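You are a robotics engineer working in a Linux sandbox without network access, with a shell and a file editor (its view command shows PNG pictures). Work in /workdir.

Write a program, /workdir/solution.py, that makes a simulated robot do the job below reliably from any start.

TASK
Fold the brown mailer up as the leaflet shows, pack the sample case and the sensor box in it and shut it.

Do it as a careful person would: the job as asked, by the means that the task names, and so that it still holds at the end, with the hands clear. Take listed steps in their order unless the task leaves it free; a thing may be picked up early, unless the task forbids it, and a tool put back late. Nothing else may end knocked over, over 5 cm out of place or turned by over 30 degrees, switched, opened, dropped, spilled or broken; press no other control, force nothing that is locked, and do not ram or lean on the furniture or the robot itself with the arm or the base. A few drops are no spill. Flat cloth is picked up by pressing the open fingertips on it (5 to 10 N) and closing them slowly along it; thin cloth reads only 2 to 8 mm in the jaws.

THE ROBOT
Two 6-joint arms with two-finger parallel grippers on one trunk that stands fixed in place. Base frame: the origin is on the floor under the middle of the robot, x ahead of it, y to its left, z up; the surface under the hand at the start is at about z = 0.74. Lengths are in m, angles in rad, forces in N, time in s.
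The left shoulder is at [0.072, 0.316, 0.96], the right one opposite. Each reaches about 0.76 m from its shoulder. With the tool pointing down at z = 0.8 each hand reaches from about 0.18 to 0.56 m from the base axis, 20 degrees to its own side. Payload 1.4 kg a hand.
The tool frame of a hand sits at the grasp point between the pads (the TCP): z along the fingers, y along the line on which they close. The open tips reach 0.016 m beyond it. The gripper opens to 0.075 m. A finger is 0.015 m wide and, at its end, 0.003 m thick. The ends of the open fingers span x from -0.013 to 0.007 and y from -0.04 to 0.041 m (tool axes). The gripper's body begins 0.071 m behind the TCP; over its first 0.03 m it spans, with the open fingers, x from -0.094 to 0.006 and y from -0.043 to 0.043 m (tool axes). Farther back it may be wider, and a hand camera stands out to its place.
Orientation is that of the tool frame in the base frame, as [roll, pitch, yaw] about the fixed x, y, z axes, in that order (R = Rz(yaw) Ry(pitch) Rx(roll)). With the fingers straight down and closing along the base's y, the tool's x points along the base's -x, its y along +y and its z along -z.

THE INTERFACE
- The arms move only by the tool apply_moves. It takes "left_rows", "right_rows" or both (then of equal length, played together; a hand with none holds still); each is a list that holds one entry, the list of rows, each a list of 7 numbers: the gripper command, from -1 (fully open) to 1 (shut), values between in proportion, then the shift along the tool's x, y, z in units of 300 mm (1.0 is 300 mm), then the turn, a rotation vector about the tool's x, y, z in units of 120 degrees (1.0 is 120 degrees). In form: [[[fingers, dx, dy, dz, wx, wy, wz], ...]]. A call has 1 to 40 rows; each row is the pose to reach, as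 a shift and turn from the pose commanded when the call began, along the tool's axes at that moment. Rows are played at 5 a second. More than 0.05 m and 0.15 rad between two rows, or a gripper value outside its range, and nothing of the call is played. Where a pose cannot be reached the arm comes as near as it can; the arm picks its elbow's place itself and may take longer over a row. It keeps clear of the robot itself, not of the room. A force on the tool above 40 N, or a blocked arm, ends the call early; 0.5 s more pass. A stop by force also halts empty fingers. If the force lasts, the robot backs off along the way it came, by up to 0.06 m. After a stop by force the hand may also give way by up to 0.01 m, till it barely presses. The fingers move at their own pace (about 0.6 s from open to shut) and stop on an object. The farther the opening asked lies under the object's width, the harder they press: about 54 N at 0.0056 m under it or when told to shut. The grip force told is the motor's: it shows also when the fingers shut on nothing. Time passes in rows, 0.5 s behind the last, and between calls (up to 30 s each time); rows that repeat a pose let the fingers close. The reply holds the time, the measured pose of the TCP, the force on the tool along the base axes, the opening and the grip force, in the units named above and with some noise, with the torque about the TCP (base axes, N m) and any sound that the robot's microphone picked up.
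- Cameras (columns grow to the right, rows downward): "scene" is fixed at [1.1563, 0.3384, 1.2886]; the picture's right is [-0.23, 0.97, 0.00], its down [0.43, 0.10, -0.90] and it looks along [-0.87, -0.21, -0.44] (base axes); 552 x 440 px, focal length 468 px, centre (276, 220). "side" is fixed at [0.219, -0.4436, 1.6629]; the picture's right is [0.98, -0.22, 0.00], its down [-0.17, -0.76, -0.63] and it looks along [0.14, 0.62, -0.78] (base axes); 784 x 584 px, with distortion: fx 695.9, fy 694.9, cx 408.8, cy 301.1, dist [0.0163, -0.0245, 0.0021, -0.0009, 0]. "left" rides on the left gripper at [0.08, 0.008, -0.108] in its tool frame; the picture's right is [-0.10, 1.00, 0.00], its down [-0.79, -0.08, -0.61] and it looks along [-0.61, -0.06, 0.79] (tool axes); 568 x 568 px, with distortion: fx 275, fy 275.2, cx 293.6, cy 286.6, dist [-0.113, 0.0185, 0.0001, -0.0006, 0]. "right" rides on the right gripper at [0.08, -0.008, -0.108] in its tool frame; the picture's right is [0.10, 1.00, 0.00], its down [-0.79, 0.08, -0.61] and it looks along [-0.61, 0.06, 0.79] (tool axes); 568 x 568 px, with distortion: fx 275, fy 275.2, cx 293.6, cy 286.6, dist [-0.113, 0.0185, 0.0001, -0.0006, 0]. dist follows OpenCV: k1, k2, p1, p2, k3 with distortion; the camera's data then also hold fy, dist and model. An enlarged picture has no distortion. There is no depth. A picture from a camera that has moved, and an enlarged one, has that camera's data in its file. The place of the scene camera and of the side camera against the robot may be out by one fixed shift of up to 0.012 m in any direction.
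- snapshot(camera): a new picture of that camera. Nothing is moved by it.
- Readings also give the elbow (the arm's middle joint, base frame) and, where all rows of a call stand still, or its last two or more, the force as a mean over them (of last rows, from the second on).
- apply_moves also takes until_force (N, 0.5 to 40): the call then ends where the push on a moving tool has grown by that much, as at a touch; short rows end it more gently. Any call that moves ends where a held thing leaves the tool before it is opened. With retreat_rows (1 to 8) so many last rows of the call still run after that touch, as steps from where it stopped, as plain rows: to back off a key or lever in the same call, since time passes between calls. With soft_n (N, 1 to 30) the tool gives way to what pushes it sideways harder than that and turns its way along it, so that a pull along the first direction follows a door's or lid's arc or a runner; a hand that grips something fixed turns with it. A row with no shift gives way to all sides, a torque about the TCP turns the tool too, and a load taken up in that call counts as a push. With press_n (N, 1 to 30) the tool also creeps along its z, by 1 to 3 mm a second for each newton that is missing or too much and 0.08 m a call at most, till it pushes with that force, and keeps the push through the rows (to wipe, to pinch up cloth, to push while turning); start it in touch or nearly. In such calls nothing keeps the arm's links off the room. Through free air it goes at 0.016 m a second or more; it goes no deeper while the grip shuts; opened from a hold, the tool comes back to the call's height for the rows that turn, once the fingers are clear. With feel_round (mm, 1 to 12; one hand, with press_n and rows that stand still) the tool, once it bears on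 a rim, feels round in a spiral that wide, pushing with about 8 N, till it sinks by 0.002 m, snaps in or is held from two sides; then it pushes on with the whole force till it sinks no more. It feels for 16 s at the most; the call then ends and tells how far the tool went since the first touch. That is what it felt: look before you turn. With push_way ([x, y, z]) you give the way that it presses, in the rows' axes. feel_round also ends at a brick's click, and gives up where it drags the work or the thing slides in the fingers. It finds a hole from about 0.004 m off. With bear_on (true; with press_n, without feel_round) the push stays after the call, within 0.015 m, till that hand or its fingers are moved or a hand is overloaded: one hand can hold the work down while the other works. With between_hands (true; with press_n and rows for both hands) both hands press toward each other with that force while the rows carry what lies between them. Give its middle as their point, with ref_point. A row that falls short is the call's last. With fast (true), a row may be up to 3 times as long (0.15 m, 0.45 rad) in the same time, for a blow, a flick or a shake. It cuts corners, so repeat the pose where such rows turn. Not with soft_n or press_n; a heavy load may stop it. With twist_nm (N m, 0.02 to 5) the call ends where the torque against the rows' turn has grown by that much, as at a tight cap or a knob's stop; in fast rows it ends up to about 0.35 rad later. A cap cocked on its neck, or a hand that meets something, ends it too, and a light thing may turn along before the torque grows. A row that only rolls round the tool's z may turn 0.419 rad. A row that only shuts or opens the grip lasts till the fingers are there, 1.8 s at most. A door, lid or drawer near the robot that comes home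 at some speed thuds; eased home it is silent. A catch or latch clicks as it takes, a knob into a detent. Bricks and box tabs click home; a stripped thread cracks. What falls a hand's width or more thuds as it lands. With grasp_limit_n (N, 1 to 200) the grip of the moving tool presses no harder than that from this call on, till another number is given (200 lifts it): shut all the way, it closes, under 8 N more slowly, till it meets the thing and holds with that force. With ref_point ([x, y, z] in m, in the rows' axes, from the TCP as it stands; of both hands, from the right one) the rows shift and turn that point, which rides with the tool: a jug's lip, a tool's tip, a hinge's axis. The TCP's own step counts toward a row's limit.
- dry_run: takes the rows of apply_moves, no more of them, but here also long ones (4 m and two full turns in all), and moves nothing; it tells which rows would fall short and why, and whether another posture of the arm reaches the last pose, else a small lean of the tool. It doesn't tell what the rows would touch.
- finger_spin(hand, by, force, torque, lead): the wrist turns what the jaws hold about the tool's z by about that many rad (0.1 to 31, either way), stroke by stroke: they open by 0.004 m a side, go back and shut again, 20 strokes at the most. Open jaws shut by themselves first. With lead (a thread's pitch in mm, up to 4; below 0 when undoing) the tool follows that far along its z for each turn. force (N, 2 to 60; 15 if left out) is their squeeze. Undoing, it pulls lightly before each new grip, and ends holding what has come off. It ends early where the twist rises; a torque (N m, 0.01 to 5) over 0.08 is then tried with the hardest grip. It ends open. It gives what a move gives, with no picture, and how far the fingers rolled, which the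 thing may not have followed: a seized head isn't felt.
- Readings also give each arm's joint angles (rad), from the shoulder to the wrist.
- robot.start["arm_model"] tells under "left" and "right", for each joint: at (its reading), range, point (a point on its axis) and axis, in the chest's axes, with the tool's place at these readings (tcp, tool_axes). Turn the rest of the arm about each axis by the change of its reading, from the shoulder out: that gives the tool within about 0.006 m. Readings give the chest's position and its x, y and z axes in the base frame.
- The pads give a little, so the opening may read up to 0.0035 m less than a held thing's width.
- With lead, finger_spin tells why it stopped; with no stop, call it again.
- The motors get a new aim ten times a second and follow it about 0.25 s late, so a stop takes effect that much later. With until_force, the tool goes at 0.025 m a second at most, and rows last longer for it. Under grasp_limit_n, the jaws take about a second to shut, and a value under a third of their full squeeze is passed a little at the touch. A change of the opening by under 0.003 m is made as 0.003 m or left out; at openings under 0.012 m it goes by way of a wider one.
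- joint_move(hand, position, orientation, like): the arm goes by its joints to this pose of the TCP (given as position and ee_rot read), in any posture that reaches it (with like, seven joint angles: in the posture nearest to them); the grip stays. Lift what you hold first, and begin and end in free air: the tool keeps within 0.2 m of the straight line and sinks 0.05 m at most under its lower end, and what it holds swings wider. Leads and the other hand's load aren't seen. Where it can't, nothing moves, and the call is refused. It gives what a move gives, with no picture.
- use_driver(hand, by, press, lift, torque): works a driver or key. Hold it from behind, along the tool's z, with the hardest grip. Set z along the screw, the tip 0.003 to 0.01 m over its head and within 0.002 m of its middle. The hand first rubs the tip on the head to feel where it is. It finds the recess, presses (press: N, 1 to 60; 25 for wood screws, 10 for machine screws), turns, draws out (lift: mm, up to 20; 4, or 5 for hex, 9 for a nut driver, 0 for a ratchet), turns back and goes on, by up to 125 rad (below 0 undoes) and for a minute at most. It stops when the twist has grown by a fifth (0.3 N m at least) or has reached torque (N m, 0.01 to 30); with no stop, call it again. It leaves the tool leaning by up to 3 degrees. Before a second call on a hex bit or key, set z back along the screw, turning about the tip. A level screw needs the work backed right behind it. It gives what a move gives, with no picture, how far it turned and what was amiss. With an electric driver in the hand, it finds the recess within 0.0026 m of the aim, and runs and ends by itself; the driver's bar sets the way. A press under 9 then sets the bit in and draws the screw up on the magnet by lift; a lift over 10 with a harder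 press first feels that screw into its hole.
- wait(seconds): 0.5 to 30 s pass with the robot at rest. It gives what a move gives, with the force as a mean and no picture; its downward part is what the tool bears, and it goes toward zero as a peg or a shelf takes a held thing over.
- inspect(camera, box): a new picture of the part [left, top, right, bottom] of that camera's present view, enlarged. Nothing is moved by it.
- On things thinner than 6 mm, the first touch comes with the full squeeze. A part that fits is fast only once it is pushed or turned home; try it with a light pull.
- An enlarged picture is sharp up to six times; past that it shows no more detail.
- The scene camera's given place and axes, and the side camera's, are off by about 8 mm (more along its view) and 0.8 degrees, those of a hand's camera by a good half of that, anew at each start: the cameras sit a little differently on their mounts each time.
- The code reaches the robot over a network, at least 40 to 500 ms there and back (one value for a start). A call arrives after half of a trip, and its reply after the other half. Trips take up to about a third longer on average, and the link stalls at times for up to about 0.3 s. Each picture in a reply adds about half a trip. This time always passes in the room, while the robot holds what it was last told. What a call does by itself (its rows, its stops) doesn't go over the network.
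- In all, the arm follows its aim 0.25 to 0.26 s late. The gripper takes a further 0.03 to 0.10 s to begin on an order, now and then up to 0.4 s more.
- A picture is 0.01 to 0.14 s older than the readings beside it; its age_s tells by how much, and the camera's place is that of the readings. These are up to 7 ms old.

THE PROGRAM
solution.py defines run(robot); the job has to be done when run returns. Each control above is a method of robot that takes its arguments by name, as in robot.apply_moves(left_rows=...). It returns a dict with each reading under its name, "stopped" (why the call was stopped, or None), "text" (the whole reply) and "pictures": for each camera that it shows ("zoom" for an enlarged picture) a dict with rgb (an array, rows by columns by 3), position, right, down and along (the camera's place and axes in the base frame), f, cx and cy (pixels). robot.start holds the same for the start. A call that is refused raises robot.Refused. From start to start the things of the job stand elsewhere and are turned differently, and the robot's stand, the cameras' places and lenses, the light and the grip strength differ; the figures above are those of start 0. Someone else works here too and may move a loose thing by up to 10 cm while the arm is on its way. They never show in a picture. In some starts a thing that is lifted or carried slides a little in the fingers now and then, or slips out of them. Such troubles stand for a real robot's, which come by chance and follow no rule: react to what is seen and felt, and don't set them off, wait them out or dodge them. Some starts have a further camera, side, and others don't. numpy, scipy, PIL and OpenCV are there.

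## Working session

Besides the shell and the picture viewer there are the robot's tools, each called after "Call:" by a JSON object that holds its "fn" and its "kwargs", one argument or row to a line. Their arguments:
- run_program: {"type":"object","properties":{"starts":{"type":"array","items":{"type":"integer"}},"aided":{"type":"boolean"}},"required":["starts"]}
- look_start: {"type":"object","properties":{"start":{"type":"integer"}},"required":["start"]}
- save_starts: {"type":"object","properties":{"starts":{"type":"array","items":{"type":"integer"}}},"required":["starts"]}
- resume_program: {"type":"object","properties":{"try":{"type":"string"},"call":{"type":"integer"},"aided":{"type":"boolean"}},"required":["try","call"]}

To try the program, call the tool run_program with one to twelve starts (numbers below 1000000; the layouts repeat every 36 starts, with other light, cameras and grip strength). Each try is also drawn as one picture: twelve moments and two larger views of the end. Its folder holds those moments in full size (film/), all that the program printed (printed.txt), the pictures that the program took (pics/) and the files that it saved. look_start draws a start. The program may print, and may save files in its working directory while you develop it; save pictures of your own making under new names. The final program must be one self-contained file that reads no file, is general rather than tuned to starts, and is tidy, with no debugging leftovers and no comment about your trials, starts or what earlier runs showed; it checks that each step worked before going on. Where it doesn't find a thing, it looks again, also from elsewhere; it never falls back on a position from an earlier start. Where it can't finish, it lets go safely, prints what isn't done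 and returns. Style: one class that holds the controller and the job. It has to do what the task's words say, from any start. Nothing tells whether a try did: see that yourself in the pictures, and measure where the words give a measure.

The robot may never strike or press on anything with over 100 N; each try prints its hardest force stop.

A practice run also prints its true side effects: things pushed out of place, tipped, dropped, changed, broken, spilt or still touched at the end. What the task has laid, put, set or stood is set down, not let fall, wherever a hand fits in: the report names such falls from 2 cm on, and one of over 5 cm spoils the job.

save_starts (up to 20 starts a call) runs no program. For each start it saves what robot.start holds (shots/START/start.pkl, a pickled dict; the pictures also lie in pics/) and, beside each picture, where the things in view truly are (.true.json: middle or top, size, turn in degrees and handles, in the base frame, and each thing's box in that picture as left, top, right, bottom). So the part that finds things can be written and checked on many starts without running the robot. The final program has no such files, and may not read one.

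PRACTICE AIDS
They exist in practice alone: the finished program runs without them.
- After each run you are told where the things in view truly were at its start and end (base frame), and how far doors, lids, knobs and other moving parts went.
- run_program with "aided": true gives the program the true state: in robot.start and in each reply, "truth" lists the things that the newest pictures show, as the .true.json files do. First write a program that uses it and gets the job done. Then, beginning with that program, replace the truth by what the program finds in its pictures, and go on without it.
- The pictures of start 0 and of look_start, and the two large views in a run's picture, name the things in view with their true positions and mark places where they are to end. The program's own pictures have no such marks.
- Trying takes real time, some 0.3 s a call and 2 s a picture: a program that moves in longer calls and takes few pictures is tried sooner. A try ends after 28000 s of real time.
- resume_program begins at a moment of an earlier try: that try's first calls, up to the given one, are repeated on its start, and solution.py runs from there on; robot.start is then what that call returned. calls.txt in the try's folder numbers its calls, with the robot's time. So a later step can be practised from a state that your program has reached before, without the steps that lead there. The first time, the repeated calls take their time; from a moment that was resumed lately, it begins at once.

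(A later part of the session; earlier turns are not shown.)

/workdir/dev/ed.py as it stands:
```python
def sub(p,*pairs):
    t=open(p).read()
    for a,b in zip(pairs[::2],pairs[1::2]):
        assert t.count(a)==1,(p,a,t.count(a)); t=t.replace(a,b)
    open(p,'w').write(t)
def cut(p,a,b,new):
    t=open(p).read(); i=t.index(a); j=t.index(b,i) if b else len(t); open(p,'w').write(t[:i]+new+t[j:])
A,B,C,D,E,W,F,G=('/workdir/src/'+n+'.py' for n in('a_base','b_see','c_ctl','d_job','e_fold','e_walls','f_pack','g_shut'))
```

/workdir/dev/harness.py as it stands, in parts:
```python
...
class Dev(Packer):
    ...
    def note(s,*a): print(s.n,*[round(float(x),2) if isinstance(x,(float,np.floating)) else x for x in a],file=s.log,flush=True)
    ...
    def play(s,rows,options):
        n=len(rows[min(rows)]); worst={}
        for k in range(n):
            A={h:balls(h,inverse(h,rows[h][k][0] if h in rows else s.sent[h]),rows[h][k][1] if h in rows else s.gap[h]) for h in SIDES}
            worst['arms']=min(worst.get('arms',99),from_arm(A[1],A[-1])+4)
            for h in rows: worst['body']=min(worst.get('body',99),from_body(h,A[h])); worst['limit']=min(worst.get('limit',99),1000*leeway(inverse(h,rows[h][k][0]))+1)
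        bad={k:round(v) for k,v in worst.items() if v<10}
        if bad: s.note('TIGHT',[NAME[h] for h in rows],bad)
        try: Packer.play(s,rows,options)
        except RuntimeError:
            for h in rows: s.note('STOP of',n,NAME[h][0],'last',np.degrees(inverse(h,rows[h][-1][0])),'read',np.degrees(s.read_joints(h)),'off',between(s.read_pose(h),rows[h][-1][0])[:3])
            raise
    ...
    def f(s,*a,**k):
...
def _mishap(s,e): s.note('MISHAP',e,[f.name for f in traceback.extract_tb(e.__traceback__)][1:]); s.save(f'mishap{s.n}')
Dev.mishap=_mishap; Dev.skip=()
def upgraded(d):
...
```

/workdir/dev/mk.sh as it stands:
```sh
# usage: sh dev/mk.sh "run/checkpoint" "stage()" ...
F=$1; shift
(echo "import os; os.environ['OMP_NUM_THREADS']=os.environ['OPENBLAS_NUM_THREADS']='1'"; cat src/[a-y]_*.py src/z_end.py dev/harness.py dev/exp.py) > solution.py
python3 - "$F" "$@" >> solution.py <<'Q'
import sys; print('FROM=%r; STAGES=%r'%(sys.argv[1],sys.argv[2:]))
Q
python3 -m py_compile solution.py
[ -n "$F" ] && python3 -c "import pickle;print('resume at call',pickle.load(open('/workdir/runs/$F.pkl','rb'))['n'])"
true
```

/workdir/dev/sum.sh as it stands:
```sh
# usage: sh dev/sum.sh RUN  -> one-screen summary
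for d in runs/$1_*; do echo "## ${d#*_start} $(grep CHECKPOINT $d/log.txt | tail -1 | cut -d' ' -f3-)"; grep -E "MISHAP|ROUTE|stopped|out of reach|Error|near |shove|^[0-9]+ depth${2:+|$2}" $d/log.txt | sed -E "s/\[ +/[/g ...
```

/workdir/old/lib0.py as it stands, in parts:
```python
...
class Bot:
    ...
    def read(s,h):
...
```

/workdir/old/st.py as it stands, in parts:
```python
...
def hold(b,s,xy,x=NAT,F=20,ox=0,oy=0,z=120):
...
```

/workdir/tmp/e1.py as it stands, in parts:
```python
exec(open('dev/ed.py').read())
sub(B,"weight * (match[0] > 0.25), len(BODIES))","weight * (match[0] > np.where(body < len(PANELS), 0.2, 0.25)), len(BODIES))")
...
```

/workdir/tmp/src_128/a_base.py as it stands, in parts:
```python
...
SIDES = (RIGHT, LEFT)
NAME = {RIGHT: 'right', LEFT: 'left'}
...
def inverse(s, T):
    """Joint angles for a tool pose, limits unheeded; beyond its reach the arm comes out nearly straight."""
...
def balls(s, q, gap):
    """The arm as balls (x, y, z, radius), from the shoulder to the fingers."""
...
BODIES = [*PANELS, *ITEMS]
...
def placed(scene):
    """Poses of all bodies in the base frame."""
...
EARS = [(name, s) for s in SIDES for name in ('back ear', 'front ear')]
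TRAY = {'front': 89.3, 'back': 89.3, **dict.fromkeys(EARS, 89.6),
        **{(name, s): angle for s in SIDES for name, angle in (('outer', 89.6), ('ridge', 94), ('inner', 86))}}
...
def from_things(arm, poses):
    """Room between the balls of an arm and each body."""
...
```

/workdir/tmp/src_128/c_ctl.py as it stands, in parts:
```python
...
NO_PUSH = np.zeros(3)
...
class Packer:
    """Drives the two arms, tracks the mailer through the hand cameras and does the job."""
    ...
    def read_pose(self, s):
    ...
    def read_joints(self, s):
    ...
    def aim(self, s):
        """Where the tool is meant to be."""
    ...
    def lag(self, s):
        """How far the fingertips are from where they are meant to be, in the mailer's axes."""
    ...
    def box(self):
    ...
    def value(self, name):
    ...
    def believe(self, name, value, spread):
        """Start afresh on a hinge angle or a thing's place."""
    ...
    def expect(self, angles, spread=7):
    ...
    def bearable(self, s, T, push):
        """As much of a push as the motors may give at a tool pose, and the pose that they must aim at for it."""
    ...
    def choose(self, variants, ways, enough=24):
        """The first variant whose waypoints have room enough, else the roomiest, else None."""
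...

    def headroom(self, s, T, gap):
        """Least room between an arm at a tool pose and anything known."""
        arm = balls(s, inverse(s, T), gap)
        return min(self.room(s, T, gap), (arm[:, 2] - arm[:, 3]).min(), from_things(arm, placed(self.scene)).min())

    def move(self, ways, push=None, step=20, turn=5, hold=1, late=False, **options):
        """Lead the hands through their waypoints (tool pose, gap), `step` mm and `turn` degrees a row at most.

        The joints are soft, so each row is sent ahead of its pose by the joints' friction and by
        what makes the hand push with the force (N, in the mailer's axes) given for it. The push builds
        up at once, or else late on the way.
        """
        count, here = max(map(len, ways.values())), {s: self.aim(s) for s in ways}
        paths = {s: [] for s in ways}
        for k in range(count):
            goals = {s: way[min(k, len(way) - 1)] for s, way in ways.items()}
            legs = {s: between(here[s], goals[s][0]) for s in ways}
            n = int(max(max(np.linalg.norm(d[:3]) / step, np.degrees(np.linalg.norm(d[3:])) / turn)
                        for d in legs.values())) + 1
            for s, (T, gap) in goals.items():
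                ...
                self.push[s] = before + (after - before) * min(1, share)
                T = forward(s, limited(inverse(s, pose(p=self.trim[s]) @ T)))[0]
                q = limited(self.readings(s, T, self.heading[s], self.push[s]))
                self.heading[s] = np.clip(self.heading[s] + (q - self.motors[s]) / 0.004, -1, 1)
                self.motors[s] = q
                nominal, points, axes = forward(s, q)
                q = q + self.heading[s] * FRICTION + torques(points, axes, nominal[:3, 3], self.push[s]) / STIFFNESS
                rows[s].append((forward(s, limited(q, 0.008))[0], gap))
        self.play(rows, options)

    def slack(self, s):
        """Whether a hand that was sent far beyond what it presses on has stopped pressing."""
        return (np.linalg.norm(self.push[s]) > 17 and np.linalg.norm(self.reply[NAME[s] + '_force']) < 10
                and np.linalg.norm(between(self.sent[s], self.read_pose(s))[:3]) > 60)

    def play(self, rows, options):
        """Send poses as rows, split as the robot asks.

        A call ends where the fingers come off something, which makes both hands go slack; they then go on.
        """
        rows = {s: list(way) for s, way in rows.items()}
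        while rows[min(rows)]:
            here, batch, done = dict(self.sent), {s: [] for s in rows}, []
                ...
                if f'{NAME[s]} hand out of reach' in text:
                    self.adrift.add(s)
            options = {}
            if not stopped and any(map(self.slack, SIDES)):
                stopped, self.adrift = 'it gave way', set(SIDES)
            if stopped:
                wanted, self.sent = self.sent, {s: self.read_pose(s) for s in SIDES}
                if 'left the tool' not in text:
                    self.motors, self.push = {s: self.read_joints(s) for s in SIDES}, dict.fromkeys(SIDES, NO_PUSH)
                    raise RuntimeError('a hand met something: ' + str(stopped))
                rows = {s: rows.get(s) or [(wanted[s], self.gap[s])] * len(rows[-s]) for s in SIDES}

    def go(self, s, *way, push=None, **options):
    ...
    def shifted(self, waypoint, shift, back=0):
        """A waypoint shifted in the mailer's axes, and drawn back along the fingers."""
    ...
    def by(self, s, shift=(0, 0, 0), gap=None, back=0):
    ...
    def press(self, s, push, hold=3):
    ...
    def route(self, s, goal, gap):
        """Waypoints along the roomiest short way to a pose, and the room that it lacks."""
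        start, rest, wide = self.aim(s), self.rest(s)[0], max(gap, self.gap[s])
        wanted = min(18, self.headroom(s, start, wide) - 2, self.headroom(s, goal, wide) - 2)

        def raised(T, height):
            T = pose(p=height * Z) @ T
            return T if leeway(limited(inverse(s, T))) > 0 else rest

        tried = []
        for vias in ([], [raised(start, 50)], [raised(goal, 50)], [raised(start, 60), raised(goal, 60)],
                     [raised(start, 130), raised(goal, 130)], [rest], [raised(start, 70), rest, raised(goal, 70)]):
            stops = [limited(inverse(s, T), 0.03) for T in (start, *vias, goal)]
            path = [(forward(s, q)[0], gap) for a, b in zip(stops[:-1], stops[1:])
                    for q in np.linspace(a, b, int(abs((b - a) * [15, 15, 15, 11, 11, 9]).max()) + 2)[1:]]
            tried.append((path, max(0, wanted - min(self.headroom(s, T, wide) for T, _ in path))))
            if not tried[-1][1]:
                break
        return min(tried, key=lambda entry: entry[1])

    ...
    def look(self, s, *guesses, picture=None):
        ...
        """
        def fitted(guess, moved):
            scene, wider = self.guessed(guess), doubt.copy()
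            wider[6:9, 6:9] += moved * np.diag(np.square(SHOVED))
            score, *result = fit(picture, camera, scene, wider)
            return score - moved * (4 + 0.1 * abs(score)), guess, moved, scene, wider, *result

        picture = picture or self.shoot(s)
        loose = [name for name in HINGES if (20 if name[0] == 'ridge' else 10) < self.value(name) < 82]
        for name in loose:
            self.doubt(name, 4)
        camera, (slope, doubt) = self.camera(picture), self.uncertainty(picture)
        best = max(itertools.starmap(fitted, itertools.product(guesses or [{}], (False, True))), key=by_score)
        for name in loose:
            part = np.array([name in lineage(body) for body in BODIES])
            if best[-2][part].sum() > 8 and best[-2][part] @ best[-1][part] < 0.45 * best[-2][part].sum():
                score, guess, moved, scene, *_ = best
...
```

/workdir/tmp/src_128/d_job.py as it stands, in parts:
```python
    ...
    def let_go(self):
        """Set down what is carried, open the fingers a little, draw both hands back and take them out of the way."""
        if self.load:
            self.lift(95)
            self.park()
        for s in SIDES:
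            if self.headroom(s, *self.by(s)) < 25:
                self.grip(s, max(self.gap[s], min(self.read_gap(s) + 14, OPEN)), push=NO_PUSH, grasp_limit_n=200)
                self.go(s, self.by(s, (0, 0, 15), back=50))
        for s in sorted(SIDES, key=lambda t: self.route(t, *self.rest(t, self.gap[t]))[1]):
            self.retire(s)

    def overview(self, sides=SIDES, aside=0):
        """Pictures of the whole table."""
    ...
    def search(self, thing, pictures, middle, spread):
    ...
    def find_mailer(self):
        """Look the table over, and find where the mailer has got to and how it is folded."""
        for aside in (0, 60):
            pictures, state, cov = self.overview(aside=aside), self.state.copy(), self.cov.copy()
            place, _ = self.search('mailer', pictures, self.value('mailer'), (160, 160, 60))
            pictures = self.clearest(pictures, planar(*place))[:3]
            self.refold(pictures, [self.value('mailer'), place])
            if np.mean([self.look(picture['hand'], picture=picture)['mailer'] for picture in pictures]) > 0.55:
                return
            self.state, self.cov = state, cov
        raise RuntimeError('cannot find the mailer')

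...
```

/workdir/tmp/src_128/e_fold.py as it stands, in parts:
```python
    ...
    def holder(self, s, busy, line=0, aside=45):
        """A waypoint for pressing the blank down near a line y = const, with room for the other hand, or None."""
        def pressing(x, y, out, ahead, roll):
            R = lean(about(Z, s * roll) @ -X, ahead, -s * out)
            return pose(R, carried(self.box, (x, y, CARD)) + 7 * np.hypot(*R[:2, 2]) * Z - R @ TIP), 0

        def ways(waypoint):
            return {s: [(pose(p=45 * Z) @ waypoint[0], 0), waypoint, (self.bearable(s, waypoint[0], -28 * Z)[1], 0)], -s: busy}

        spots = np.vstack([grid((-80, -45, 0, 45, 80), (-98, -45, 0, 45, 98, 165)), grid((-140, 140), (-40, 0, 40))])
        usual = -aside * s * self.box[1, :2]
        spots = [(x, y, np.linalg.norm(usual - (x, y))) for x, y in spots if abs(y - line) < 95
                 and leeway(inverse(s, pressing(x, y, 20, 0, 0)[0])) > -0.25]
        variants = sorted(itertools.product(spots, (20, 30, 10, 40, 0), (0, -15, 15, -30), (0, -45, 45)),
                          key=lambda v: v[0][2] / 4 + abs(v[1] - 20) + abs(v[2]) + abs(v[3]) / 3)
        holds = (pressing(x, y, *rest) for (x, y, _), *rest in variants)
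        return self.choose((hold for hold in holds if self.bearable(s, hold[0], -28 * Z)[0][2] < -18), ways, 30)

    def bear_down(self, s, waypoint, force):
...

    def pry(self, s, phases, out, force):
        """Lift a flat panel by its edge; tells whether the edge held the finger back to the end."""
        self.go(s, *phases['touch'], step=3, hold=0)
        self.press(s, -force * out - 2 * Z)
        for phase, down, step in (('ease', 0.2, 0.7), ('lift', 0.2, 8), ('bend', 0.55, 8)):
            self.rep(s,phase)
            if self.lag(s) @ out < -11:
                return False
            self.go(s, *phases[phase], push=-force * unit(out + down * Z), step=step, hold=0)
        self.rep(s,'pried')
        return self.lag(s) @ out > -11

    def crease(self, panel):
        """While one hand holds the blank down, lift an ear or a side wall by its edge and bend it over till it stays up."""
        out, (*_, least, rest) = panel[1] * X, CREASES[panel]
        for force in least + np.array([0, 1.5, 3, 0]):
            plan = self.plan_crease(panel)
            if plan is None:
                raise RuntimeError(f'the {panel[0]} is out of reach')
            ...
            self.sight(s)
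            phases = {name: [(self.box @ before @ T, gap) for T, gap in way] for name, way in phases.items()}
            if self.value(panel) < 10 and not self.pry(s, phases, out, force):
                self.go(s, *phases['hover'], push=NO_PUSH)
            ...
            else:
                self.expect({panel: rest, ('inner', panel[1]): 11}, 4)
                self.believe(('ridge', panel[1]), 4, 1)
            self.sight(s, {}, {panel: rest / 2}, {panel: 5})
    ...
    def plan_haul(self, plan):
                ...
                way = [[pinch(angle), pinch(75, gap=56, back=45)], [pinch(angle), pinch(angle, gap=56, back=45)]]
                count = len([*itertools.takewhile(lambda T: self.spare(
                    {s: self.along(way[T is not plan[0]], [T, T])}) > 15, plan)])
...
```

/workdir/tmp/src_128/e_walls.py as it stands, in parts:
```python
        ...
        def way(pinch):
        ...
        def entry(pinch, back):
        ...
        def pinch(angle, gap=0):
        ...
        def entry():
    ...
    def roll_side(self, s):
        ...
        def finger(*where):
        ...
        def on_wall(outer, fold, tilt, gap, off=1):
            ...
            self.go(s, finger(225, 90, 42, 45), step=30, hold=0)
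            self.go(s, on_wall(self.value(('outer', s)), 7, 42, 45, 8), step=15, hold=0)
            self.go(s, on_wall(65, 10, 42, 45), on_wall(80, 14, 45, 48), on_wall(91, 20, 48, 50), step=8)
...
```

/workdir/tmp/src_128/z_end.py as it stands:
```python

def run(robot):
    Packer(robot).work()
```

```bash
cd /workdir && python3 - <<'E'
exec(open('dev/ed.py').read())
sub(A,"""TRAY = {'front'""","""SIDE_WALLS = [(name, s) for s in SIDES for name in ('outer', 'ridge', 'inner')]
TRAY = {'front'""")
sub(C,"""    def headroom(self, s, T, gap):
        \"\"\"Least room between an arm at a tool pose and anything known.\"\"\"
""","""    def clearance(self, s, way, panels):
        \"\"\"Least room between an arm at some waypoints and some panels.\"\"\"
        poses, index = placed(self.scene), [BODIES.index(name) for name in panels]
        return min(from_things(balls(s, inverse(s, T), gap), poses)[index].min() for T, gap in way)

    def headroom(self, s, T, gap):
        \"\"\"Least room between an arm at a tool pose and anything known.\"\"\"
""",
"""hold=1, late=False, **options):""","""hold=1, late=False, again=True, **options):""",
"""        up at once, or else late on the way.
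""","""        up at once, or else late on the way. A stop makes both hands go slack; if it came when they were
        there already, and not from a knock, they push again, more gently.
""",
"""        self.play(rows, options)

""","""        try:
            self.play(rows, options)
        except RuntimeError as mishap:
            ends = {s: ways.get(s, [self.by(s)])[-1:] for s in SIDES}
            gentler = {s: 0.85 * self.push[s] @ self.box[:3, :3] for s in SIDES}
            harmless = 'blocked' in str(mishap) or any(np.linalg.norm(self.push[s]) > 20 for s in ways)
            there = all(np.linalg.norm(self.lag(s)) < 18 for s in SIDES) and not self.adrift
            self.note('STOPPED',harmless,there,*[self.lag(s) for s in SIDES])
            self.motors, self.push = {s: self.read_joints(s) for s in SIDES}, dict.fromkeys(SIDES, NO_PUSH)
            if not (again and harmless and there):
                raise
            self.move(ends, gentler, hold=4, again=False)

""",
"""                    self.motors, self.push = {s: self.read_joints(s) for s in SIDES}, dict.fromkeys(SIDES, NO_PUSH)
                    raise RuntimeError('a hand""","""                    raise RuntimeError('a hand""",
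"""        \"\"\"Waypoints along the roomiest short way to a pose, and the room that it lacks.\"\"\"
        start, rest, wide = self.aim(s), self.rest(s)[0], max(gap, self.gap[s])
        wanted = min(18, self.headroom(s, start, wide) - 2, self.headroom(s, goal, wide) - 2)

""","""        \"\"\"Waypoints along the roomiest short way to a pose, and the room that it lacks.\"\"\"
        def room(T, early):
            return min(self.headroom(s, T, width) for width in {gap, self.gap[s] if early else gap})

        def lack(T, early):
            return min(18, *[least + np.linalg.norm(T[:3, 3] - p) / 6 for p, least in ends]) - room(T, early)

""",
"""        tried = []
        for vias""","""        start, rest, tried = self.aim(s), self.rest(s)[0], []
        ends = [(T[:3, 3], room(T, T is start) - 2) for T in (start, goal)]
        for vias""",
"""max(0, wanted - min(self.headroom(s, T, wide) for T, _ in path))))""","""max(0, *[lack(T, k < 4) for k, (T, _) in enumerate(path)])))""",
"""        return min(tried, key=lambda entry: entry[1])""","""        self.note('VIA',NAME[s],[round(t[1]) for t in tried]) if len(tried)>4 else 0
        return min(tried, key=lambda entry: entry[1])""",
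"""(20 if name[0] == 'ridge' else 10)""","""(25 if name[0] in ('ridge', 'inner') else 10)""")
sub(E,"""        return self.choose((hold for hold in holds if self.bearable(s, hold[0], -28 * Z)[0][2] < -18), ways, 30)""",
"""        return self.choose((hold for hold in holds if self.bearable(s, hold[0], -28 * Z)[0][2] < -18
                            and self.clearance(s, [self.shifted(hold, 25 * Z)], SIDE_WALLS + EARS) > 12), ways, 30)""",
"""        self.go(s, *phases['touch'], step=3, hold=0)
        self.press(s, -force * out - 2 * Z)
""","""        for nearer in (0, 6):
            # The finger comes down nearer to the card if the table's edge has caught it.
            *down, edge = phases['touch']
            self.go(s, *[self.shifted(waypoint, -nearer * out) for waypoint in down], edge, push=NO_PUSH, step=3, hold=0)
            self.press(s, -force * out - 2 * Z)
            if self.lag(s) @ out < 6:
                break
""",
"""                self.expect({panel: rest, ('inner', panel[1]): 11}, 4)
                self.believe(('ridge', panel[1]), 4, 1)""","""                self.believe(panel, rest, 4)
                self.expect({('ridge', panel[1]): 4.5, ('inner', panel[1]): 11}, 1.5)""",
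"""                count = len([*itertools""","""                if self.clearance(s, [*way[0], *way[1], pinch(75, gap=56)], SIDE_WALLS) < 3:
                    continue
                count = len([*itertools""")
sub(W,"""on_wall(self.value(('outer', s)), 7, 42, 45, 8)""","""on_wall(max(35, self.value(('outer', s))), 7, 42, 45, 8)""")
sub(F,"< -57.5","< -53")
sub(D,"""            if self.headroom(s, *self.by(s)) < 25:""","""            if self.headroom(s, *self.by(s)) < 60:""",
"""        for aside in (0, 60):
            pictures, state, cov = self.overview(aside=aside), self.state.copy(), self.cov.copy()
            place, _ = self.search('mailer', pictures, self.value('mailer'), (160, 160, 60))""","""        for aside, spread in ((0, (160, 160, 60)), (60, (250, 450, 180))):
            pictures, state, cov = self.overview(aside=aside), self.state.copy(), self.cov.copy()
            place, _ = self.search('mailer', pictures, self.value('mailer'), spread)""")
E
sed -n 224,270p src/b_see.py; grep -hE "^[0-9]+ ease " runs/12[2-7]_*/log.txt | sed -E 's/\[ +/[/' | awk '{gsub(/\[/,"",$5); v=$5; if(v<0)v=-v; if (v>4) print}' | cut -c1-60
```

```text
        corners = cv2.convexHull(np.array(outline, 'f4'))[:, 0]
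        corners = corners - 7 * unit(corners - corners.mean(0))
        points.extend(carried(folded(name, angles), np.c_[corners, np.full(len(corners), CARD / 2)]))
    return [(np.array(points), 'card', 1)]


def hunt(views, marked, middle, spread, table=None):
    """The x, y and yaw within `spread` of `middle` at which the marks fit the views best, and how well."""
    def score(places):
        cos, sin = polar(places[:, 2:])
        total = 0 if table is None else np.minimum(sample(table, table_cell(places[:, :2])) / 20 - 1, 0)
        for points, colour, weight in marked:
            x, y, z = points.T
            world = np.stack([places[:, :1] + cos * x - sin * y, places[:, 1:2] + sin * x + cos * y, z + 0 * cos], -1)
            found, seen = shade(views, colour, world.astype('f4'))
            total = total + weight * ((found + 0.03) / (seen + 0.1)).mean(1)
        return total

    rng = np.random.default_rng(0)
    places = middle + rng.uniform(-1, 1, (8000, 3)) * spread
    for size in (16, 9, 5, 2.5):
        best = places[np.argsort(-score(places))[:int(6 * size)]]
        places = np.vstack([best, np.repeat(best, 25, 0) + rng.normal(size=(25 * len(best), 3)) * [size, size, size / 2]])
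    scores = score(places)
    return places[scores.argmax()], scores.max()


def apex(picture, uv):
    """Pixel of the fingertip that is expected near uv, if it stands out against card."""
    left, top = np.rint(uv).astype(int) - 32
    window = cv2.resize(picture['rgb'][top:top + 76, left:left + 64, 0], None, fx=4, fy=4, interpolation=cv2.INTER_CUBIC)
    dark, light = np.percentile(window, [3, 75])
    _, labels = cv2.connectedComponents((window < (dark + light) / 2).astype('u1'))
    if light - dark < 70 or not labels[-1].any():
        return None
    finger = labels == np.bincount(labels[-1])[1:].argmax() + 1
    first = np.argmax(finger.sum(1) > 6)
    widths = finger[first:first + 48].sum(1) / 4
    if first == 0 or len(widths) < 48 or not (5 < widths[16] < 12 and 12 < widths[47] < 22):
        return None
    return np.array([left + (np.nonzero(finger[first:first + 8])[1].mean() + 0.5) / 4 - 0.5, top + first / 4 - 0.5])


55 ease r err -4.9 -2.3 1.3] gap 75.0
45 ease r err 4.3 -6.5 2.2] gap 75.0 box[ 347. 41. -101.]
105 ease l err -8.7 -4. 0.1] gap 75.0 rbe:66
256 ease r err 4.9 -4.9 1.1] gap 75.0 box[364. 3. -84.] rfe:
85 ease r err 6.8 -4.8 0.8] gap 75.0
115 ease l err -7.7 -2.8 0. ] gap 75.0 rbe:66
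96 ease r err 9.7 -2.7 1.5] gap 74.9
148 ease r err 5.6 -3.4 1. ] gap 75.0
126 ease l err -9.6 -4. 0.4] gap 74.9 rfe:67 rbe:69
108 ease r err 8.8 -2.9 0.2] gap 75.0
```

```bash
cd /workdir && python3 - <<'E'
exec(open('dev/ed.py').read())
sub(E,"""        for nearer in (0, 6):
            # The finger comes down nearer to the card if the table's edge has caught it.
            *down, edge = phases['touch']
            self.go(s, *[self.shifted(waypoint, -nearer * out) for waypoint in down], edge, push=NO_PUSH, step=3, hold=0)
            self.press(s, -force * out - 2 * Z)
            if self.lag(s) @ out < 6:
                break
""","""        *down, edge = phases['touch']
        self.go(s, *[self.shifted(waypoint, -nearer * out) for waypoint in down], edge, step=3, hold=0)
        self.press(s, -force * out - 2 * Z)
""",
"def pry(self, s, phases, out, force):","def pry(self, s, phases, out, force, nearer):",
"""        \"\"\"While one hand holds the blank down, lift an ear or a side wall by its edge and bend it over till it stays up.\"\"\"
""","""        \"\"\"While one hand holds the blank down, lift an ear or a side wall by its edge and bend it till it stays up.

        Later tries push harder, or come down nearer to the card, as the table's edge may catch the finger.
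        \"\"\"
""",
"for force in least + np.array([0, 1.5, 3, 0]):","for harder, nearer in ((0, 0), (1.5, 0), (1.5, 6), (3, 0), (0, 6)):",
"self.pry(s, phases, out, force):","self.pry(s, phases, out, least + harder, nearer):")
sub('dev/harness.py',"""        try: Packer.play(s,rows,options)
""","""        stack=[f.name for f in traceback.extract_stack()]
        if INJECT and s.faults<INJECT[0] and not {'let_go','find_mailer','survey'}&set(stack) and set(stack)&set(INJECT[2]) and RNG.random()<INJECT[1]:
            s.faults+=1; s.note('INJECTED',[f for f in stack[stack.index('work'):] if f not in('f','attempt','go','move','play','work')] if 'work' in stack else stack[-6:])
            Packer.play(s,{h:way[:max(1,len(way)//2)] for h,way in rows.items()},options)
            Packer.play(s,{h:[(s.read_pose(h),s.gap[h])]*2 for h in SIDES},{})
            s.adrift=set(); raise RuntimeError('injected')
        try: Packer.play(s,rows,options)
""","Dev.mishap=_mishap; Dev.skip=()","Dev.mishap=_mishap; Dev.skip=(); Dev.faults=0; RNG=np.random.default_rng(); INJECT=None")
sub(C,"any(np.linalg.norm(self.push[s]) > 20 for s in ways)","any(np.linalg.norm(self.push[s]) > 20 for s in ways)\n            self.tell and 'injected' in str(mishap) and (harmless := False)" if 0 else "any(np.linalg.norm(self.push[s]) > 20 for s in ways)")
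E
sed -i 's/MISHAP|ROUTE|/MISHAP|ROUTE|INJECTED|STOPPED|/' dev/sum.sh; sh dev/mk.sh "" "work()"
```

```text
(no output)
```

Call:
{"fn": "run_program", "kwargs": {
  "starts": [116,125,126,129,133,134,135,136,137,138,139,140],
  "aided": true
}}

```text
start 116: the program ran to its end; ended at 1188 s after 483 calls; force stops 1, the hardest at 40 N; side effects: none; picture: runs/131_start116/film.png
truly, at the start (base frame, m): brown mailer middle [0.535, 0.203, 0.741], turned 97.0 degrees; sample case middle [0.545, 0.495, 0.749], turned -177.0 degrees; brown mailer inside top [0.531, 0.202, 0.743], turned 97.0 degrees; sensor box middle [0.704, -0.14, 0.75], turned 39.0 degrees; brown mailer right lid wing middle [0.324, 0.299, 0.741], turned to 0.0 degrees (shut 90.0, open 0.0); brown mailer right back ear middle [0.421, 0.325, 0.741], turned to 0.0 degrees (shut 90.0, open 0.0); brown mailer right inner wall middle [0.509, 0.413, 0.741], turned to 0.0 degrees (shut 90.0, open 0.0); brown mailer right wall top middle [0.513, 0.378, 0.741], turned to 0.0 degrees (shut 90.0, open 0.0); brown mailer tuck flap middle [0.247, 0.168, 0.741], turned to -0.0 degrees (shut 90.0, open 0.0)
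truly, at the end (base frame, m): brown mailer middle [0.385, -0.038, 0.741], turned -93.0 degrees; sample case middle [0.368, -0.041, 0.752], turned 87.0 degrees; brown mailer inside top [0.389, -0.039, 0.743], turned -93.0 degrees; sensor box middle [0.421, -0.048, 0.753], turned 87.0 degrees; brown mailer right wall top middle [0.378, -0.144, 0.806], turned to 93.1 degrees (shut 90.0, open 0.0); brown mailer right outer wall middle [0.378, -0.147, 0.774], turned to 89.6 degrees (shut 90.0, open 0.0); brown mailer right lid wing middle [0.379, -0.136, 0.78], turned to 89.1 degrees (shut 90.0, open 0.0); brown mailer right inner wall middle [0.379, -0.14, 0.774], turned to 86.3 degrees (shut 90.0, open 0.0); brown mailer right back ear middle [0.414, -0.146, 0.772], turned to 89.6 degrees (shut 90.0, open 0.0); brown mailer right front ear middle [0.342, -0.141, 0.773], turned to 89.6 degrees (shut 90.0, open 0.0); brown mailer left wall top middle [0.391, 0.067, 0.806], turned to 92.9 degrees (shut 90.0, open 0.0); brown mailer left outer wall middle [0.391, 0.07, 0.774], turned to 89.6 degrees (shut 90.0, open 0.0); brown mailer left front ear middle [0.354, 0.069, 0.773], turned to 89.6 degrees (shut 90.0, open 0.0); brown mailer left lid wing middle [0.39, 0.059, 0.78], turned to 89.1 degrees (shut 90.0, open 0.0); brown mailer left inner wall middle [0.391, 0.063, 0.774], turned to 86.5 degrees (shut 90.0, open 0.0); brown mailer lid middle [0.385, -0.039, 0.804], turned to 90.9 degrees (shut 90.0, open 0.0)
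truly, parts that move: brown mailer right lid wing turns from 90 (shut) to 0 (open) degrees: 0 at the start, 0 to 93.4 on the way, 89.1 at the end; brown mailer right back ear turns from 90 (shut) to 0 (open) degrees: 0 at the start, 0 to 130.5 on the way, 89.6 at the end; brown mailer right inner wall turns from 90 (shut) to 0 (open) degrees: 0 at the start, 0 to 111.8 on the way, 86.3 at the end; brown mailer right wall top turns from 90 (shut) to 0 (open) degrees: 0 at the start, 0 to 98.4 on the way, 93.1 at the end; brown mailer tuck flap turns from 90 (shut) to 0 (open) degrees: -0 at the start, -1.6 to 128.7 on the way, 88.7 at the end; brown mailer left inner wall turns from 90 (shut) to 0 (open) degrees: 0 at the start, 0 to 111.4 on the way, 86.5 at the end; brown mailer left lid wing turns from 90 (shut) to 0 (open) degrees: 0 at the start, -0.3 to 93.5 on the way, 89.1 at the end; brown mailer left back ear turns from 90 (shut) to 0 (open) degrees: 0 at the start, 0 to 129.6 on the way, 89.6 at the end
Trying again to shut the lid: a hand met something: stopped in row 19 (left hand): the force on the tool passed its limit at 40 N (the readings are from after the stop); the commanded pose is now the measured one.
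The mailer is folded, packed and shut.

start 125: the program ran to its end; ended at 1444 s after 667 calls; force stops 1, the hardest at 40 N; side effects: none; picture: runs/131_start125/film.png
truly, at the start (base frame, m): brown mailer middle [0.388, 0.045, 0.741], turned -79.0 degrees; sample case middle [0.531, 0.441, 0.749], turned 135.0 degrees; brown mailer inside top [0.392, 0.046, 0.743], turned -79.0 degrees; sensor box middle [0.612, -0.17, 0.75], turned -129.0 degrees; brown mailer left wall top middle [0.355, 0.219, 0.741], turned to 0.0 degrees (shut 90.0, open 0.0); brown mailer left inner wall middle [0.348, 0.253, 0.741], turned to 0.0 degrees (shut 90.0, open 0.0); brown mailer left outer wall middle [0.362, 0.183, 0.741], turned to 0.0 degrees (shut 90.0, open 0.0); brown mailer left front ear middle [0.267, 0.159, 0.741], turned to -0.0 degrees (shut 90.0, open 0.0); brown mailer left back ear middle [0.459, 0.196, 0.741], turned to 0.0 degrees (shut 90.0, open 0.0); brown mailer front wall middle [0.292, 0.026, 0.741], turned to 0.0 degrees (shut 90.0, open 0.0); brown mailer back wall middle [0.486, 0.064, 0.741], turned to -0.0 degrees (shut 90.0, open 0.0); brown mailer left lid wing middle [0.559, 0.202, 0.741], turned to 0.0 degrees (shut 90.0, open 0.0); brown mailer lid middle [0.581, 0.082, 0.741], turned to -0.0 degrees (shut 90.0, open 0.0); brown mailer right inner wall middle [0.429, -0.163, 0.741], turned to 0.0 degrees (shut 90.0, open 0.0); brown mailer right outer wall middle [0.415, -0.093, 0.741], turned to 0.0 degrees (shut 90.0, open 0.0); brown mailer right front ear middle [0.318, -0.106, 0.741], turned to -0.0 degrees (shut 90.0, open 0.0)
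truly, at the end (base frame, m): brown mailer middle [0.425, -0.009, 0.741], turned -87.0 degrees; sample case middle [0.41, -0.017, 0.752], turned 96.0 degrees; sensor box middle [0.463, -0.017, 0.753], turned -85.0 degrees; brown mailer right wall top middle [0.431, -0.114, 0.806], turned to 93.9 degrees (shut 90.0, open 0.0); brown mailer left wall top middle [0.419, 0.096, 0.806], turned to 93.0 degrees (shut 90.0, open 0.0); brown mailer right outer wall middle [0.432, -0.118, 0.774], turned to 89.6 degrees (shut 90.0, open 0.0); brown mailer right lid wing middle [0.431, -0.106, 0.78], turned to 89.1 degrees (shut 90.0, open 0.0); brown mailer right inner wall middle [0.431, -0.11, 0.774], turned to 85.4 degrees (shut 90.0, open 0.0); brown mailer left outer wall middle [0.419, 0.099, 0.774], turned to 89.6 degrees (shut 90.0, open 0.0); brown mailer left front ear middle [0.382, 0.094, 0.773], turned to 89.6 degrees (shut 90.0, open 0.0); brown mailer left lid wing middle [0.419, 0.088, 0.78], turned to 89.1 degrees (shut 90.0, open 0.0); brown mailer left inner wall middle [0.419, 0.092, 0.774], turned to 86.3 degrees (shut 90.0, open 0.0); brown mailer right back ear middle [0.467, -0.112, 0.772], turned to 89.6 degrees (shut 90.0, open 0.0); brown mailer left back ear middle [0.455, 0.098, 0.772], turned to 89.6 degrees (shut 90.0, open 0.0); brown mailer lid middle [0.425, -0.009, 0.804], turned to 90.9 degrees (shut 90.0, open 0.0); brown mailer front wall middle [0.358, -0.013, 0.774], turned to 89.2 degrees (shut 90.0, open 0.0)
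truly, parts that move: brown mailer left wall top turns from 90 (shut) to 0 (open) degrees: 0 at the start, 0 to 100.3 on the way, 93 at the end; brown mailer left inner wall turns from 90 (shut) to 0 (open) degrees: 0 at the start, 0 to 106.2 on the way, 86.3 at the end; brown mailer left outer wall turns from 90 (shut) to 0 (open) degrees: 0 at the start, 0 to 114.9 on the way, 89.6 at the end; brown mailer left front ear turns from 90 (shut) to 0 (open) degrees: -0 at the start, -0 to 134.5 on the way, 89.6 at the end; brown mailer left back ear turns from 90 (shut) to 0 (open) degrees: 0 at the start, 0 to 123 on the way, 89.6 at the end; brown mailer front wall turns from 90 (shut) to 0 (open) degrees: 0 at the start, 0 to 92 on the way, 89.2 at the end; brown mailer back wall turns from 90 (shut) to 0 (open) degrees: -0 at the start, -0 to 92 on the way, 91.2 at the end; brown mailer left lid wing turns from 90 (shut) to 0 (open) degrees: 0 at the start, -0.5 to 93.6 on the way, 89.1 at the end
Trying again to crease the blank: the back ear does not stay up.
Trying again to crease the blank: a hand met something: stopped in row 5 (right hand): the arm was blocked (hand on something outside); the commanded pose is now the measured one.
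Trying again to crease the blank: a hand met something: stopped in row 5 (right hand): the arm was blocked (hand on something outside); the commanded pose is now the measured one.
Trying again to fold the mailer up: a hand met something: stopped in row 6 (right hand): the force on the tool passed its limit at 40 N (the readings are from after the stop); the commanded pose is now the measured one.
The mailer is folded, packed and shut.

start 126: the program ran to its end; ended at 1010 s after 420 calls; force stops 0; side effects: none; picture: runs/131_start126/film.png
truly, at the start (base frame, m): brown mailer middle [0.331, 0.129, 0.741], turned -68.0 degrees; sample case middle [0.454, 0.472, 0.749], turned -155.0 degrees; brown mailer inside top [0.335, 0.13, 0.743], turned -68.0 degrees; sensor box middle [0.295, -0.271, 0.75], turned -157.0 degrees; brown mailer right front ear middle [0.292, -0.033, 0.741], turned to -0.0 degrees (shut 90.0, open 0.0); brown mailer right outer wall middle [0.385, -0.002, 0.741], turned to 0.0 degrees (shut 90.0, open 0.0); brown mailer front wall middle [0.24, 0.091, 0.741], turned to 0.0 degrees (shut 90.0, open 0.0); brown mailer right wall top middle [0.398, -0.035, 0.741], turned to 0.0 degrees (shut 90.0, open 0.0); brown mailer right inner wall middle [0.412, -0.067, 0.741], turned to 0.0 degrees (shut 90.0, open 0.0); brown mailer right back ear middle [0.473, 0.041, 0.741], turned to 0.0 degrees (shut 90.0, open 0.0); brown mailer left inner wall middle [0.251, 0.325, 0.741], turned to 0.0 degrees (shut 90.0, open 0.0); brown mailer back wall middle [0.423, 0.166, 0.741], turned to -0.0 degrees (shut 90.0, open 0.0); brown mailer left front ear middle [0.19, 0.216, 0.741], turned to -0.0 degrees (shut 90.0, open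 0.0); brown mailer left wall top middle [0.264, 0.292, 0.741], turned to 0.0 degrees (shut 90.0, open 0.0); brown mailer left outer wall middle [0.278, 0.259, 0.741], turned to 0.0 degrees (shut 90.0, open 0.0); brown mailer right lid wing middle [0.56, 0.092, 0.741], turned to 0.0 degrees (shut 90.0, open 0.0)
truly, at the end (base frame, m): brown mailer middle [0.4, -0.006, 0.741], turned -86.0 degrees; sample case middle [0.384, -0.012, 0.752], turned 95.0 degrees; sensor box middle [0.438, -0.013, 0.753], turned -87.0 degrees; brown mailer right wall top middle [0.407, -0.111, 0.806], turned to 93.2 degrees (shut 90.0, open 0.0); brown mailer left wall top middle [0.394, 0.099, 0.806], turned to 93.0 degrees (shut 90.0, open 0.0); brown mailer right outer wall middle [0.407, -0.115, 0.774], turned to 89.6 degrees (shut 90.0, open 0.0); brown mailer right front ear middle [0.37, -0.114, 0.773], turned to 89.6 degrees (shut 90.0, open 0.0); brown mailer right lid wing middle [0.406, -0.104, 0.78], turned to 89.1 degrees (shut 90.0, open 0.0); brown mailer right inner wall middle [0.406, -0.107, 0.774], turned to 86.2 degrees (shut 90.0, open 0.0); brown mailer left outer wall middle [0.393, 0.102, 0.774], turned to 89.6 degrees (shut 90.0, open 0.0); brown mailer left lid wing middle [0.394, 0.091, 0.78], turned to 89.1 degrees (shut 90.0, open 0.0); brown mailer left front ear middle [0.357, 0.096, 0.773], turned to 89.6 degrees (shut 90.0, open 0.0); brown mailer left inner wall middle [0.394, 0.095, 0.774], turned to 86.3 degrees (shut 90.0, open 0.0); brown mailer left back ear middle [0.429, 0.101, 0.772], turned to 89.6 degrees (shut 90.0, open 0.0); brown mailer lid middle [0.4, -0.006, 0.804], turned to 90.9 degrees (shut 90.0, open 0.0); brown mailer front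 wall middle [0.333, -0.01, 0.774], turned to 89.2 degrees (shut 90.0, open 0.0)
truly, parts that move: brown mailer right front ear turns from 90 (shut) to 0 (open) degrees: -0 at the start, -0 to 132.4 on the way, 89.6 at the end; brown mailer right outer wall turns from 90 (shut) to 0 (open) degrees: 0 at the start, 0 to 108.9 on the way, 89.6 at the end; brown mailer front wall turns from 90 (shut) to 0 (open) degrees: 0 at the start, -0.1 to 92 on the way, 89.2 at the end; brown mailer right wall top turns from 90 (shut) to 0 (open) degrees: 0 at the start, 0 to 99.5 on the way, 93.2 at the end; brown mailer right inner wall turns from 90 (shut) to 0 (open) degrees: 0 at the start, 0 to 105.3 on the way, 86.2 at the end; brown mailer right back ear turns from 90 (shut) to 0 (open) degrees: 0 at the start, 0 to 128.9 on the way, 89.6 at the end; brown mailer left inner wall turns from 90 (shut) to 0 (open) degrees: 0 at the start, 0 to 104.5 on the way, 86.3 at the end; brown mailer back wall turns from 90 (shut) to 0 (open) degrees: -0 at the start, -0.1 to 92 on the way, 91.2 at the end
The mailer is folded, packed and shut.

start 129: the program ran to its end; ended at 949 s after 425 calls; force stops 0; side effects: none; picture: runs/131_start129/film.png
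truly, at the start (base frame, m): brown mailer middle [0.345, 0.054, 0.741], turned -127.0 degrees; sample case middle [0.571, 0.337, 0.749], turned -124.0 degrees; brown mailer inside top [0.348, 0.052, 0.743], turned -127.0 degrees; sensor box middle [0.269, -0.27, 0.75], turned 180.0 degrees; brown mailer right back ear middle [0.342, -0.112, 0.741], turned to 0.0 degrees (shut 90.0, open 0.0); brown mailer right outer wall middle [0.26, -0.058, 0.741], turned to 0.0 degrees (shut 90.0, open 0.0); brown mailer right wall top middle [0.239, -0.087, 0.741], turned to 0.0 degrees (shut 90.0, open 0.0); brown mailer right inner wall middle [0.217, -0.115, 0.741], turned to 0.0 degrees (shut 90.0, open 0.0); brown mailer right lid wing middle [0.43, -0.162, 0.741], turned to 0.0 degrees (shut 90.0, open 0.0); brown mailer back wall middle [0.424, -0.005, 0.741], turned to -0.0 degrees (shut 90.0, open 0.0); brown mailer right front ear middle [0.186, 0.005, 0.741], turned to -0.0 degrees (shut 90.0, open 0.0); brown mailer lid middle [0.502, -0.064, 0.741], turned to 0.0 degrees (shut 90.0, open 0.0); brown mailer front wall middle [0.266, 0.114, 0.741], turned to 0.0 degrees (shut 90.0, open 0.0); brown mailer tuck flap middle [0.577, -0.12, 0.741], turned to -0.0 degrees (shut 90.0, open 0.0); brown mailer left back ear middle [0.504, 0.103, 0.741], turned to 0.0 degrees (shut 90.0, open 0.0); brown mailer left lid wing middle [0.576, 0.032, 0.741], turned to 0.0 degrees (shut 90.0, open 0.0)
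truly, at the end (base frame, m): brown mailer middle [0.402, -0.001, 0.741], turned -87.0 degrees; sample case middle [0.389, -0.004, 0.752], turned 92.0 degrees; brown mailer inside top [0.406, -0.001, 0.743], turned -87.0 degrees; sensor box middle [0.441, -0.002, 0.753], turned -87.0 degrees; brown mailer left wall top middle [0.397, 0.104, 0.806], turned to 93.0 degrees (shut 90.0, open 0.0); brown mailer right wall top middle [0.407, -0.106, 0.806], turned to 93.1 degrees (shut 90.0, open 0.0); brown mailer left outer wall middle [0.397, 0.108, 0.774], turned to 89.6 degrees (shut 90.0, open 0.0); brown mailer right outer wall middle [0.407, -0.109, 0.774], turned to 89.6 degrees (shut 90.0, open 0.0); brown mailer right front ear middle [0.37, -0.107, 0.773], turned to 89.6 degrees (shut 90.0, open 0.0); brown mailer left lid wing middle [0.397, 0.097, 0.78], turned to 89.1 degrees (shut 90.0, open 0.0); brown mailer left front ear middle [0.36, 0.103, 0.773], turned to 89.6 degrees (shut 90.0, open 0.0); brown mailer right lid wing middle [0.406, -0.098, 0.78], turned to 89.1 degrees (shut 90.0, open 0.0); brown mailer left inner wall middle [0.397, 0.101, 0.774], turned to 86.3 degrees (shut 90.0, open 0.0); brown mailer right inner wall middle [0.407, -0.102, 0.774], turned to 86.3 degrees (shut 90.0, open 0.0); brown mailer left back ear middle [0.433, 0.106, 0.772], turned to 89.6 degrees (shut 90.0, open 0.0); brown mailer right back ear middle [0.443, -0.104, 0.772], turned to 89.6 degrees (shut 90.0, open 0.0)
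truly, parts that move: brown mailer right back ear turns from 90 (shut) to 0 (open) degrees: 0 at the start, 0 to 130.3 on the way, 89.6 at the end; brown mailer right outer wall turns from 90 (shut) to 0 (open) degrees: 0 at the start, 0 to 109.3 on the way, 89.6 at the end; brown mailer right wall top turns from 90 (shut) to 0 (open) degrees: 0 at the start, 0 to 98.5 on the way, 93.1 at the end; brown mailer right inner wall turns from 90 (shut) to 0 (open) degrees: 0 at the start, 0 to 110.9 on the way, 86.3 at the end; brown mailer right lid wing turns from 90 (shut) to 0 (open) degrees: 0 at the start, 0 to 93.3 on the way, 89.1 at the end; brown mailer back wall turns from 90 (shut) to 0 (open) degrees: -0 at the start, -0 to 92 on the way, 91.2 at the end; brown mailer right front ear turns from 90 (shut) to 0 (open) degrees: -0 at the start, -0 to 131.5 on the way, 89.6 at the end; brown mailer lid turns from 90 (shut) to 0 (open) degrees: 0 at the start, -1.8 to 90.9 on the way, 90.9 at the end
The mailer is folded, packed and shut.

start 133: the program ran to its end; ended at 926 s after 408 calls; force stops 0; side effects: none; picture: runs/131_start133/film.png
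truly, at the start (base frame, m): brown mailer middle [0.393, 0.061, 0.741], turned -12.0 degrees; sample case middle [0.237, 0.508, 0.749], turned 81.0 degrees; brown mailer inside top [0.394, 0.065, 0.743], turned -12.0 degrees; sensor box middle [0.397, -0.151, 0.75], turned 120.0 degrees; brown mailer left lid wing middle [0.315, 0.28, 0.741], turned to 0.0 degrees (shut 90.0, open 0.0); brown mailer left back ear middle [0.281, 0.184, 0.741], turned to 0.0 degrees (shut 90.0, open 0.0); brown mailer lid middle [0.433, 0.254, 0.741], turned to 0.0 degrees (shut 90.0, open 0.0); brown mailer back wall middle [0.413, 0.158, 0.741], turned to -0.0 degrees (shut 90.0, open 0.0); brown mailer left outer wall middle [0.255, 0.09, 0.741], turned to -0.0 degrees (shut 90.0, open 0.0); brown mailer tuck flap middle [0.452, 0.346, 0.741], turned to -0.0 degrees (shut 90.0, open 0.0); brown mailer left wall top middle [0.22, 0.097, 0.741], turned to 0.0 degrees (shut 90.0, open 0.0); brown mailer left inner wall middle [0.186, 0.104, 0.741], turned to -0.0 degrees (shut 90.0, open 0.0); brown mailer right lid wing middle [0.552, 0.23, 0.741], turned to 0.0 degrees (shut 90.0, open 0.0); brown mailer left front ear middle [0.241, -0.007, 0.741], turned to -0.0 degrees (shut 90.0, open 0.0); brown mailer right back ear middle [0.545, 0.13, 0.741], turned to 0.0 degrees (shut 90.0, open 0.0); brown mailer front wall middle [0.373, -0.035, 0.741], turned to 0.0 degrees (shut 90.0, open 0.0)
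truly, at the end (base frame, m): brown mailer middle [0.401, -0.007, 0.741], turned -88.0 degrees; sample case middle [0.383, -0.013, 0.752], turned -86.0 degrees; brown mailer inside top [0.405, -0.007, 0.743], turned -88.0 degrees; sensor box middle [0.438, -0.014, 0.753], turned -87.0 degrees; brown mailer right wall top middle [0.405, -0.112, 0.806], turned to 93.1 degrees (shut 90.0, open 0.0); brown mailer left wall top middle [0.397, 0.098, 0.806], turned to 93.8 degrees (shut 90.0, open 0.0); brown mailer right outer wall middle [0.405, -0.116, 0.774], turned to 89.6 degrees (shut 90.0, open 0.0); brown mailer right front ear middle [0.368, -0.114, 0.773], turned to 89.6 degrees (shut 90.0, open 0.0); brown mailer right lid wing middle [0.404, -0.105, 0.78], turned to 89.1 degrees (shut 90.0, open 0.0); brown mailer right inner wall middle [0.405, -0.109, 0.774], turned to 86.3 degrees (shut 90.0, open 0.0); brown mailer left outer wall middle [0.397, 0.101, 0.774], turned to 89.6 degrees (shut 90.0, open 0.0); brown mailer right back ear middle [0.441, -0.111, 0.772], turned to 89.6 degrees (shut 90.0, open 0.0); brown mailer left front ear middle [0.36, 0.096, 0.773], turned to 89.6 degrees (shut 90.0, open 0.0); brown mailer left lid wing middle [0.397, 0.09, 0.78], turned to 89.1 degrees (shut 90.0, open 0.0); brown mailer left inner wall middle [0.397, 0.094, 0.774], turned to 85.6 degrees (shut 90.0, open 0.0); brown mailer left back ear middle [0.433, 0.099, 0.772], turned to 89.6 degrees (shut 90.0, open 0.0)
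truly, parts that move: brown mailer left lid wing turns from 90 (shut) to 0 (open) degrees: 0 at the start, -1.1 to 92.9 on the way, 89.1 at the end; brown mailer left back ear turns from 90 (shut) to 0 (open) degrees: 0 at the start, 0 to 132.8 on the way, 89.6 at the end; brown mailer lid turns from 90 (shut) to 0 (open) degrees: 0 at the start, -1.5 to 90.9 on the way, 90.9 at the end; brown mailer back wall turns from 90 (shut) to 0 (open) degrees: -0 at the start, -0.1 to 92 on the way, 91.2 at the end; brown mailer left outer wall turns from 90 (shut) to 0 (open) degrees: -0 at the start, -0 to 109.2 on the way, 89.6 at the end; brown mailer tuck flap turns from 90 (shut) to 0 (open) degrees: -0 at the start, -1.1 to 126.9 on the way, 88.8 at the end; brown mailer left wall top turns from 90 (shut) to 0 (open) degrees: 0 at the start, 0 to 99.2 on the way, 93.8 at the end; brown mailer left inner wall turns from 90 (shut) to 0 (open) degrees: -0 at the start, -0 to 106.1 on the way, 85.6 at the end
The mailer is folded, packed and shut.

start 134: the program ran to its end; ended at 840 s after 348 calls; force stops 1, the hardest at 40 N; side effects: none; picture: runs/131_start134/film.png
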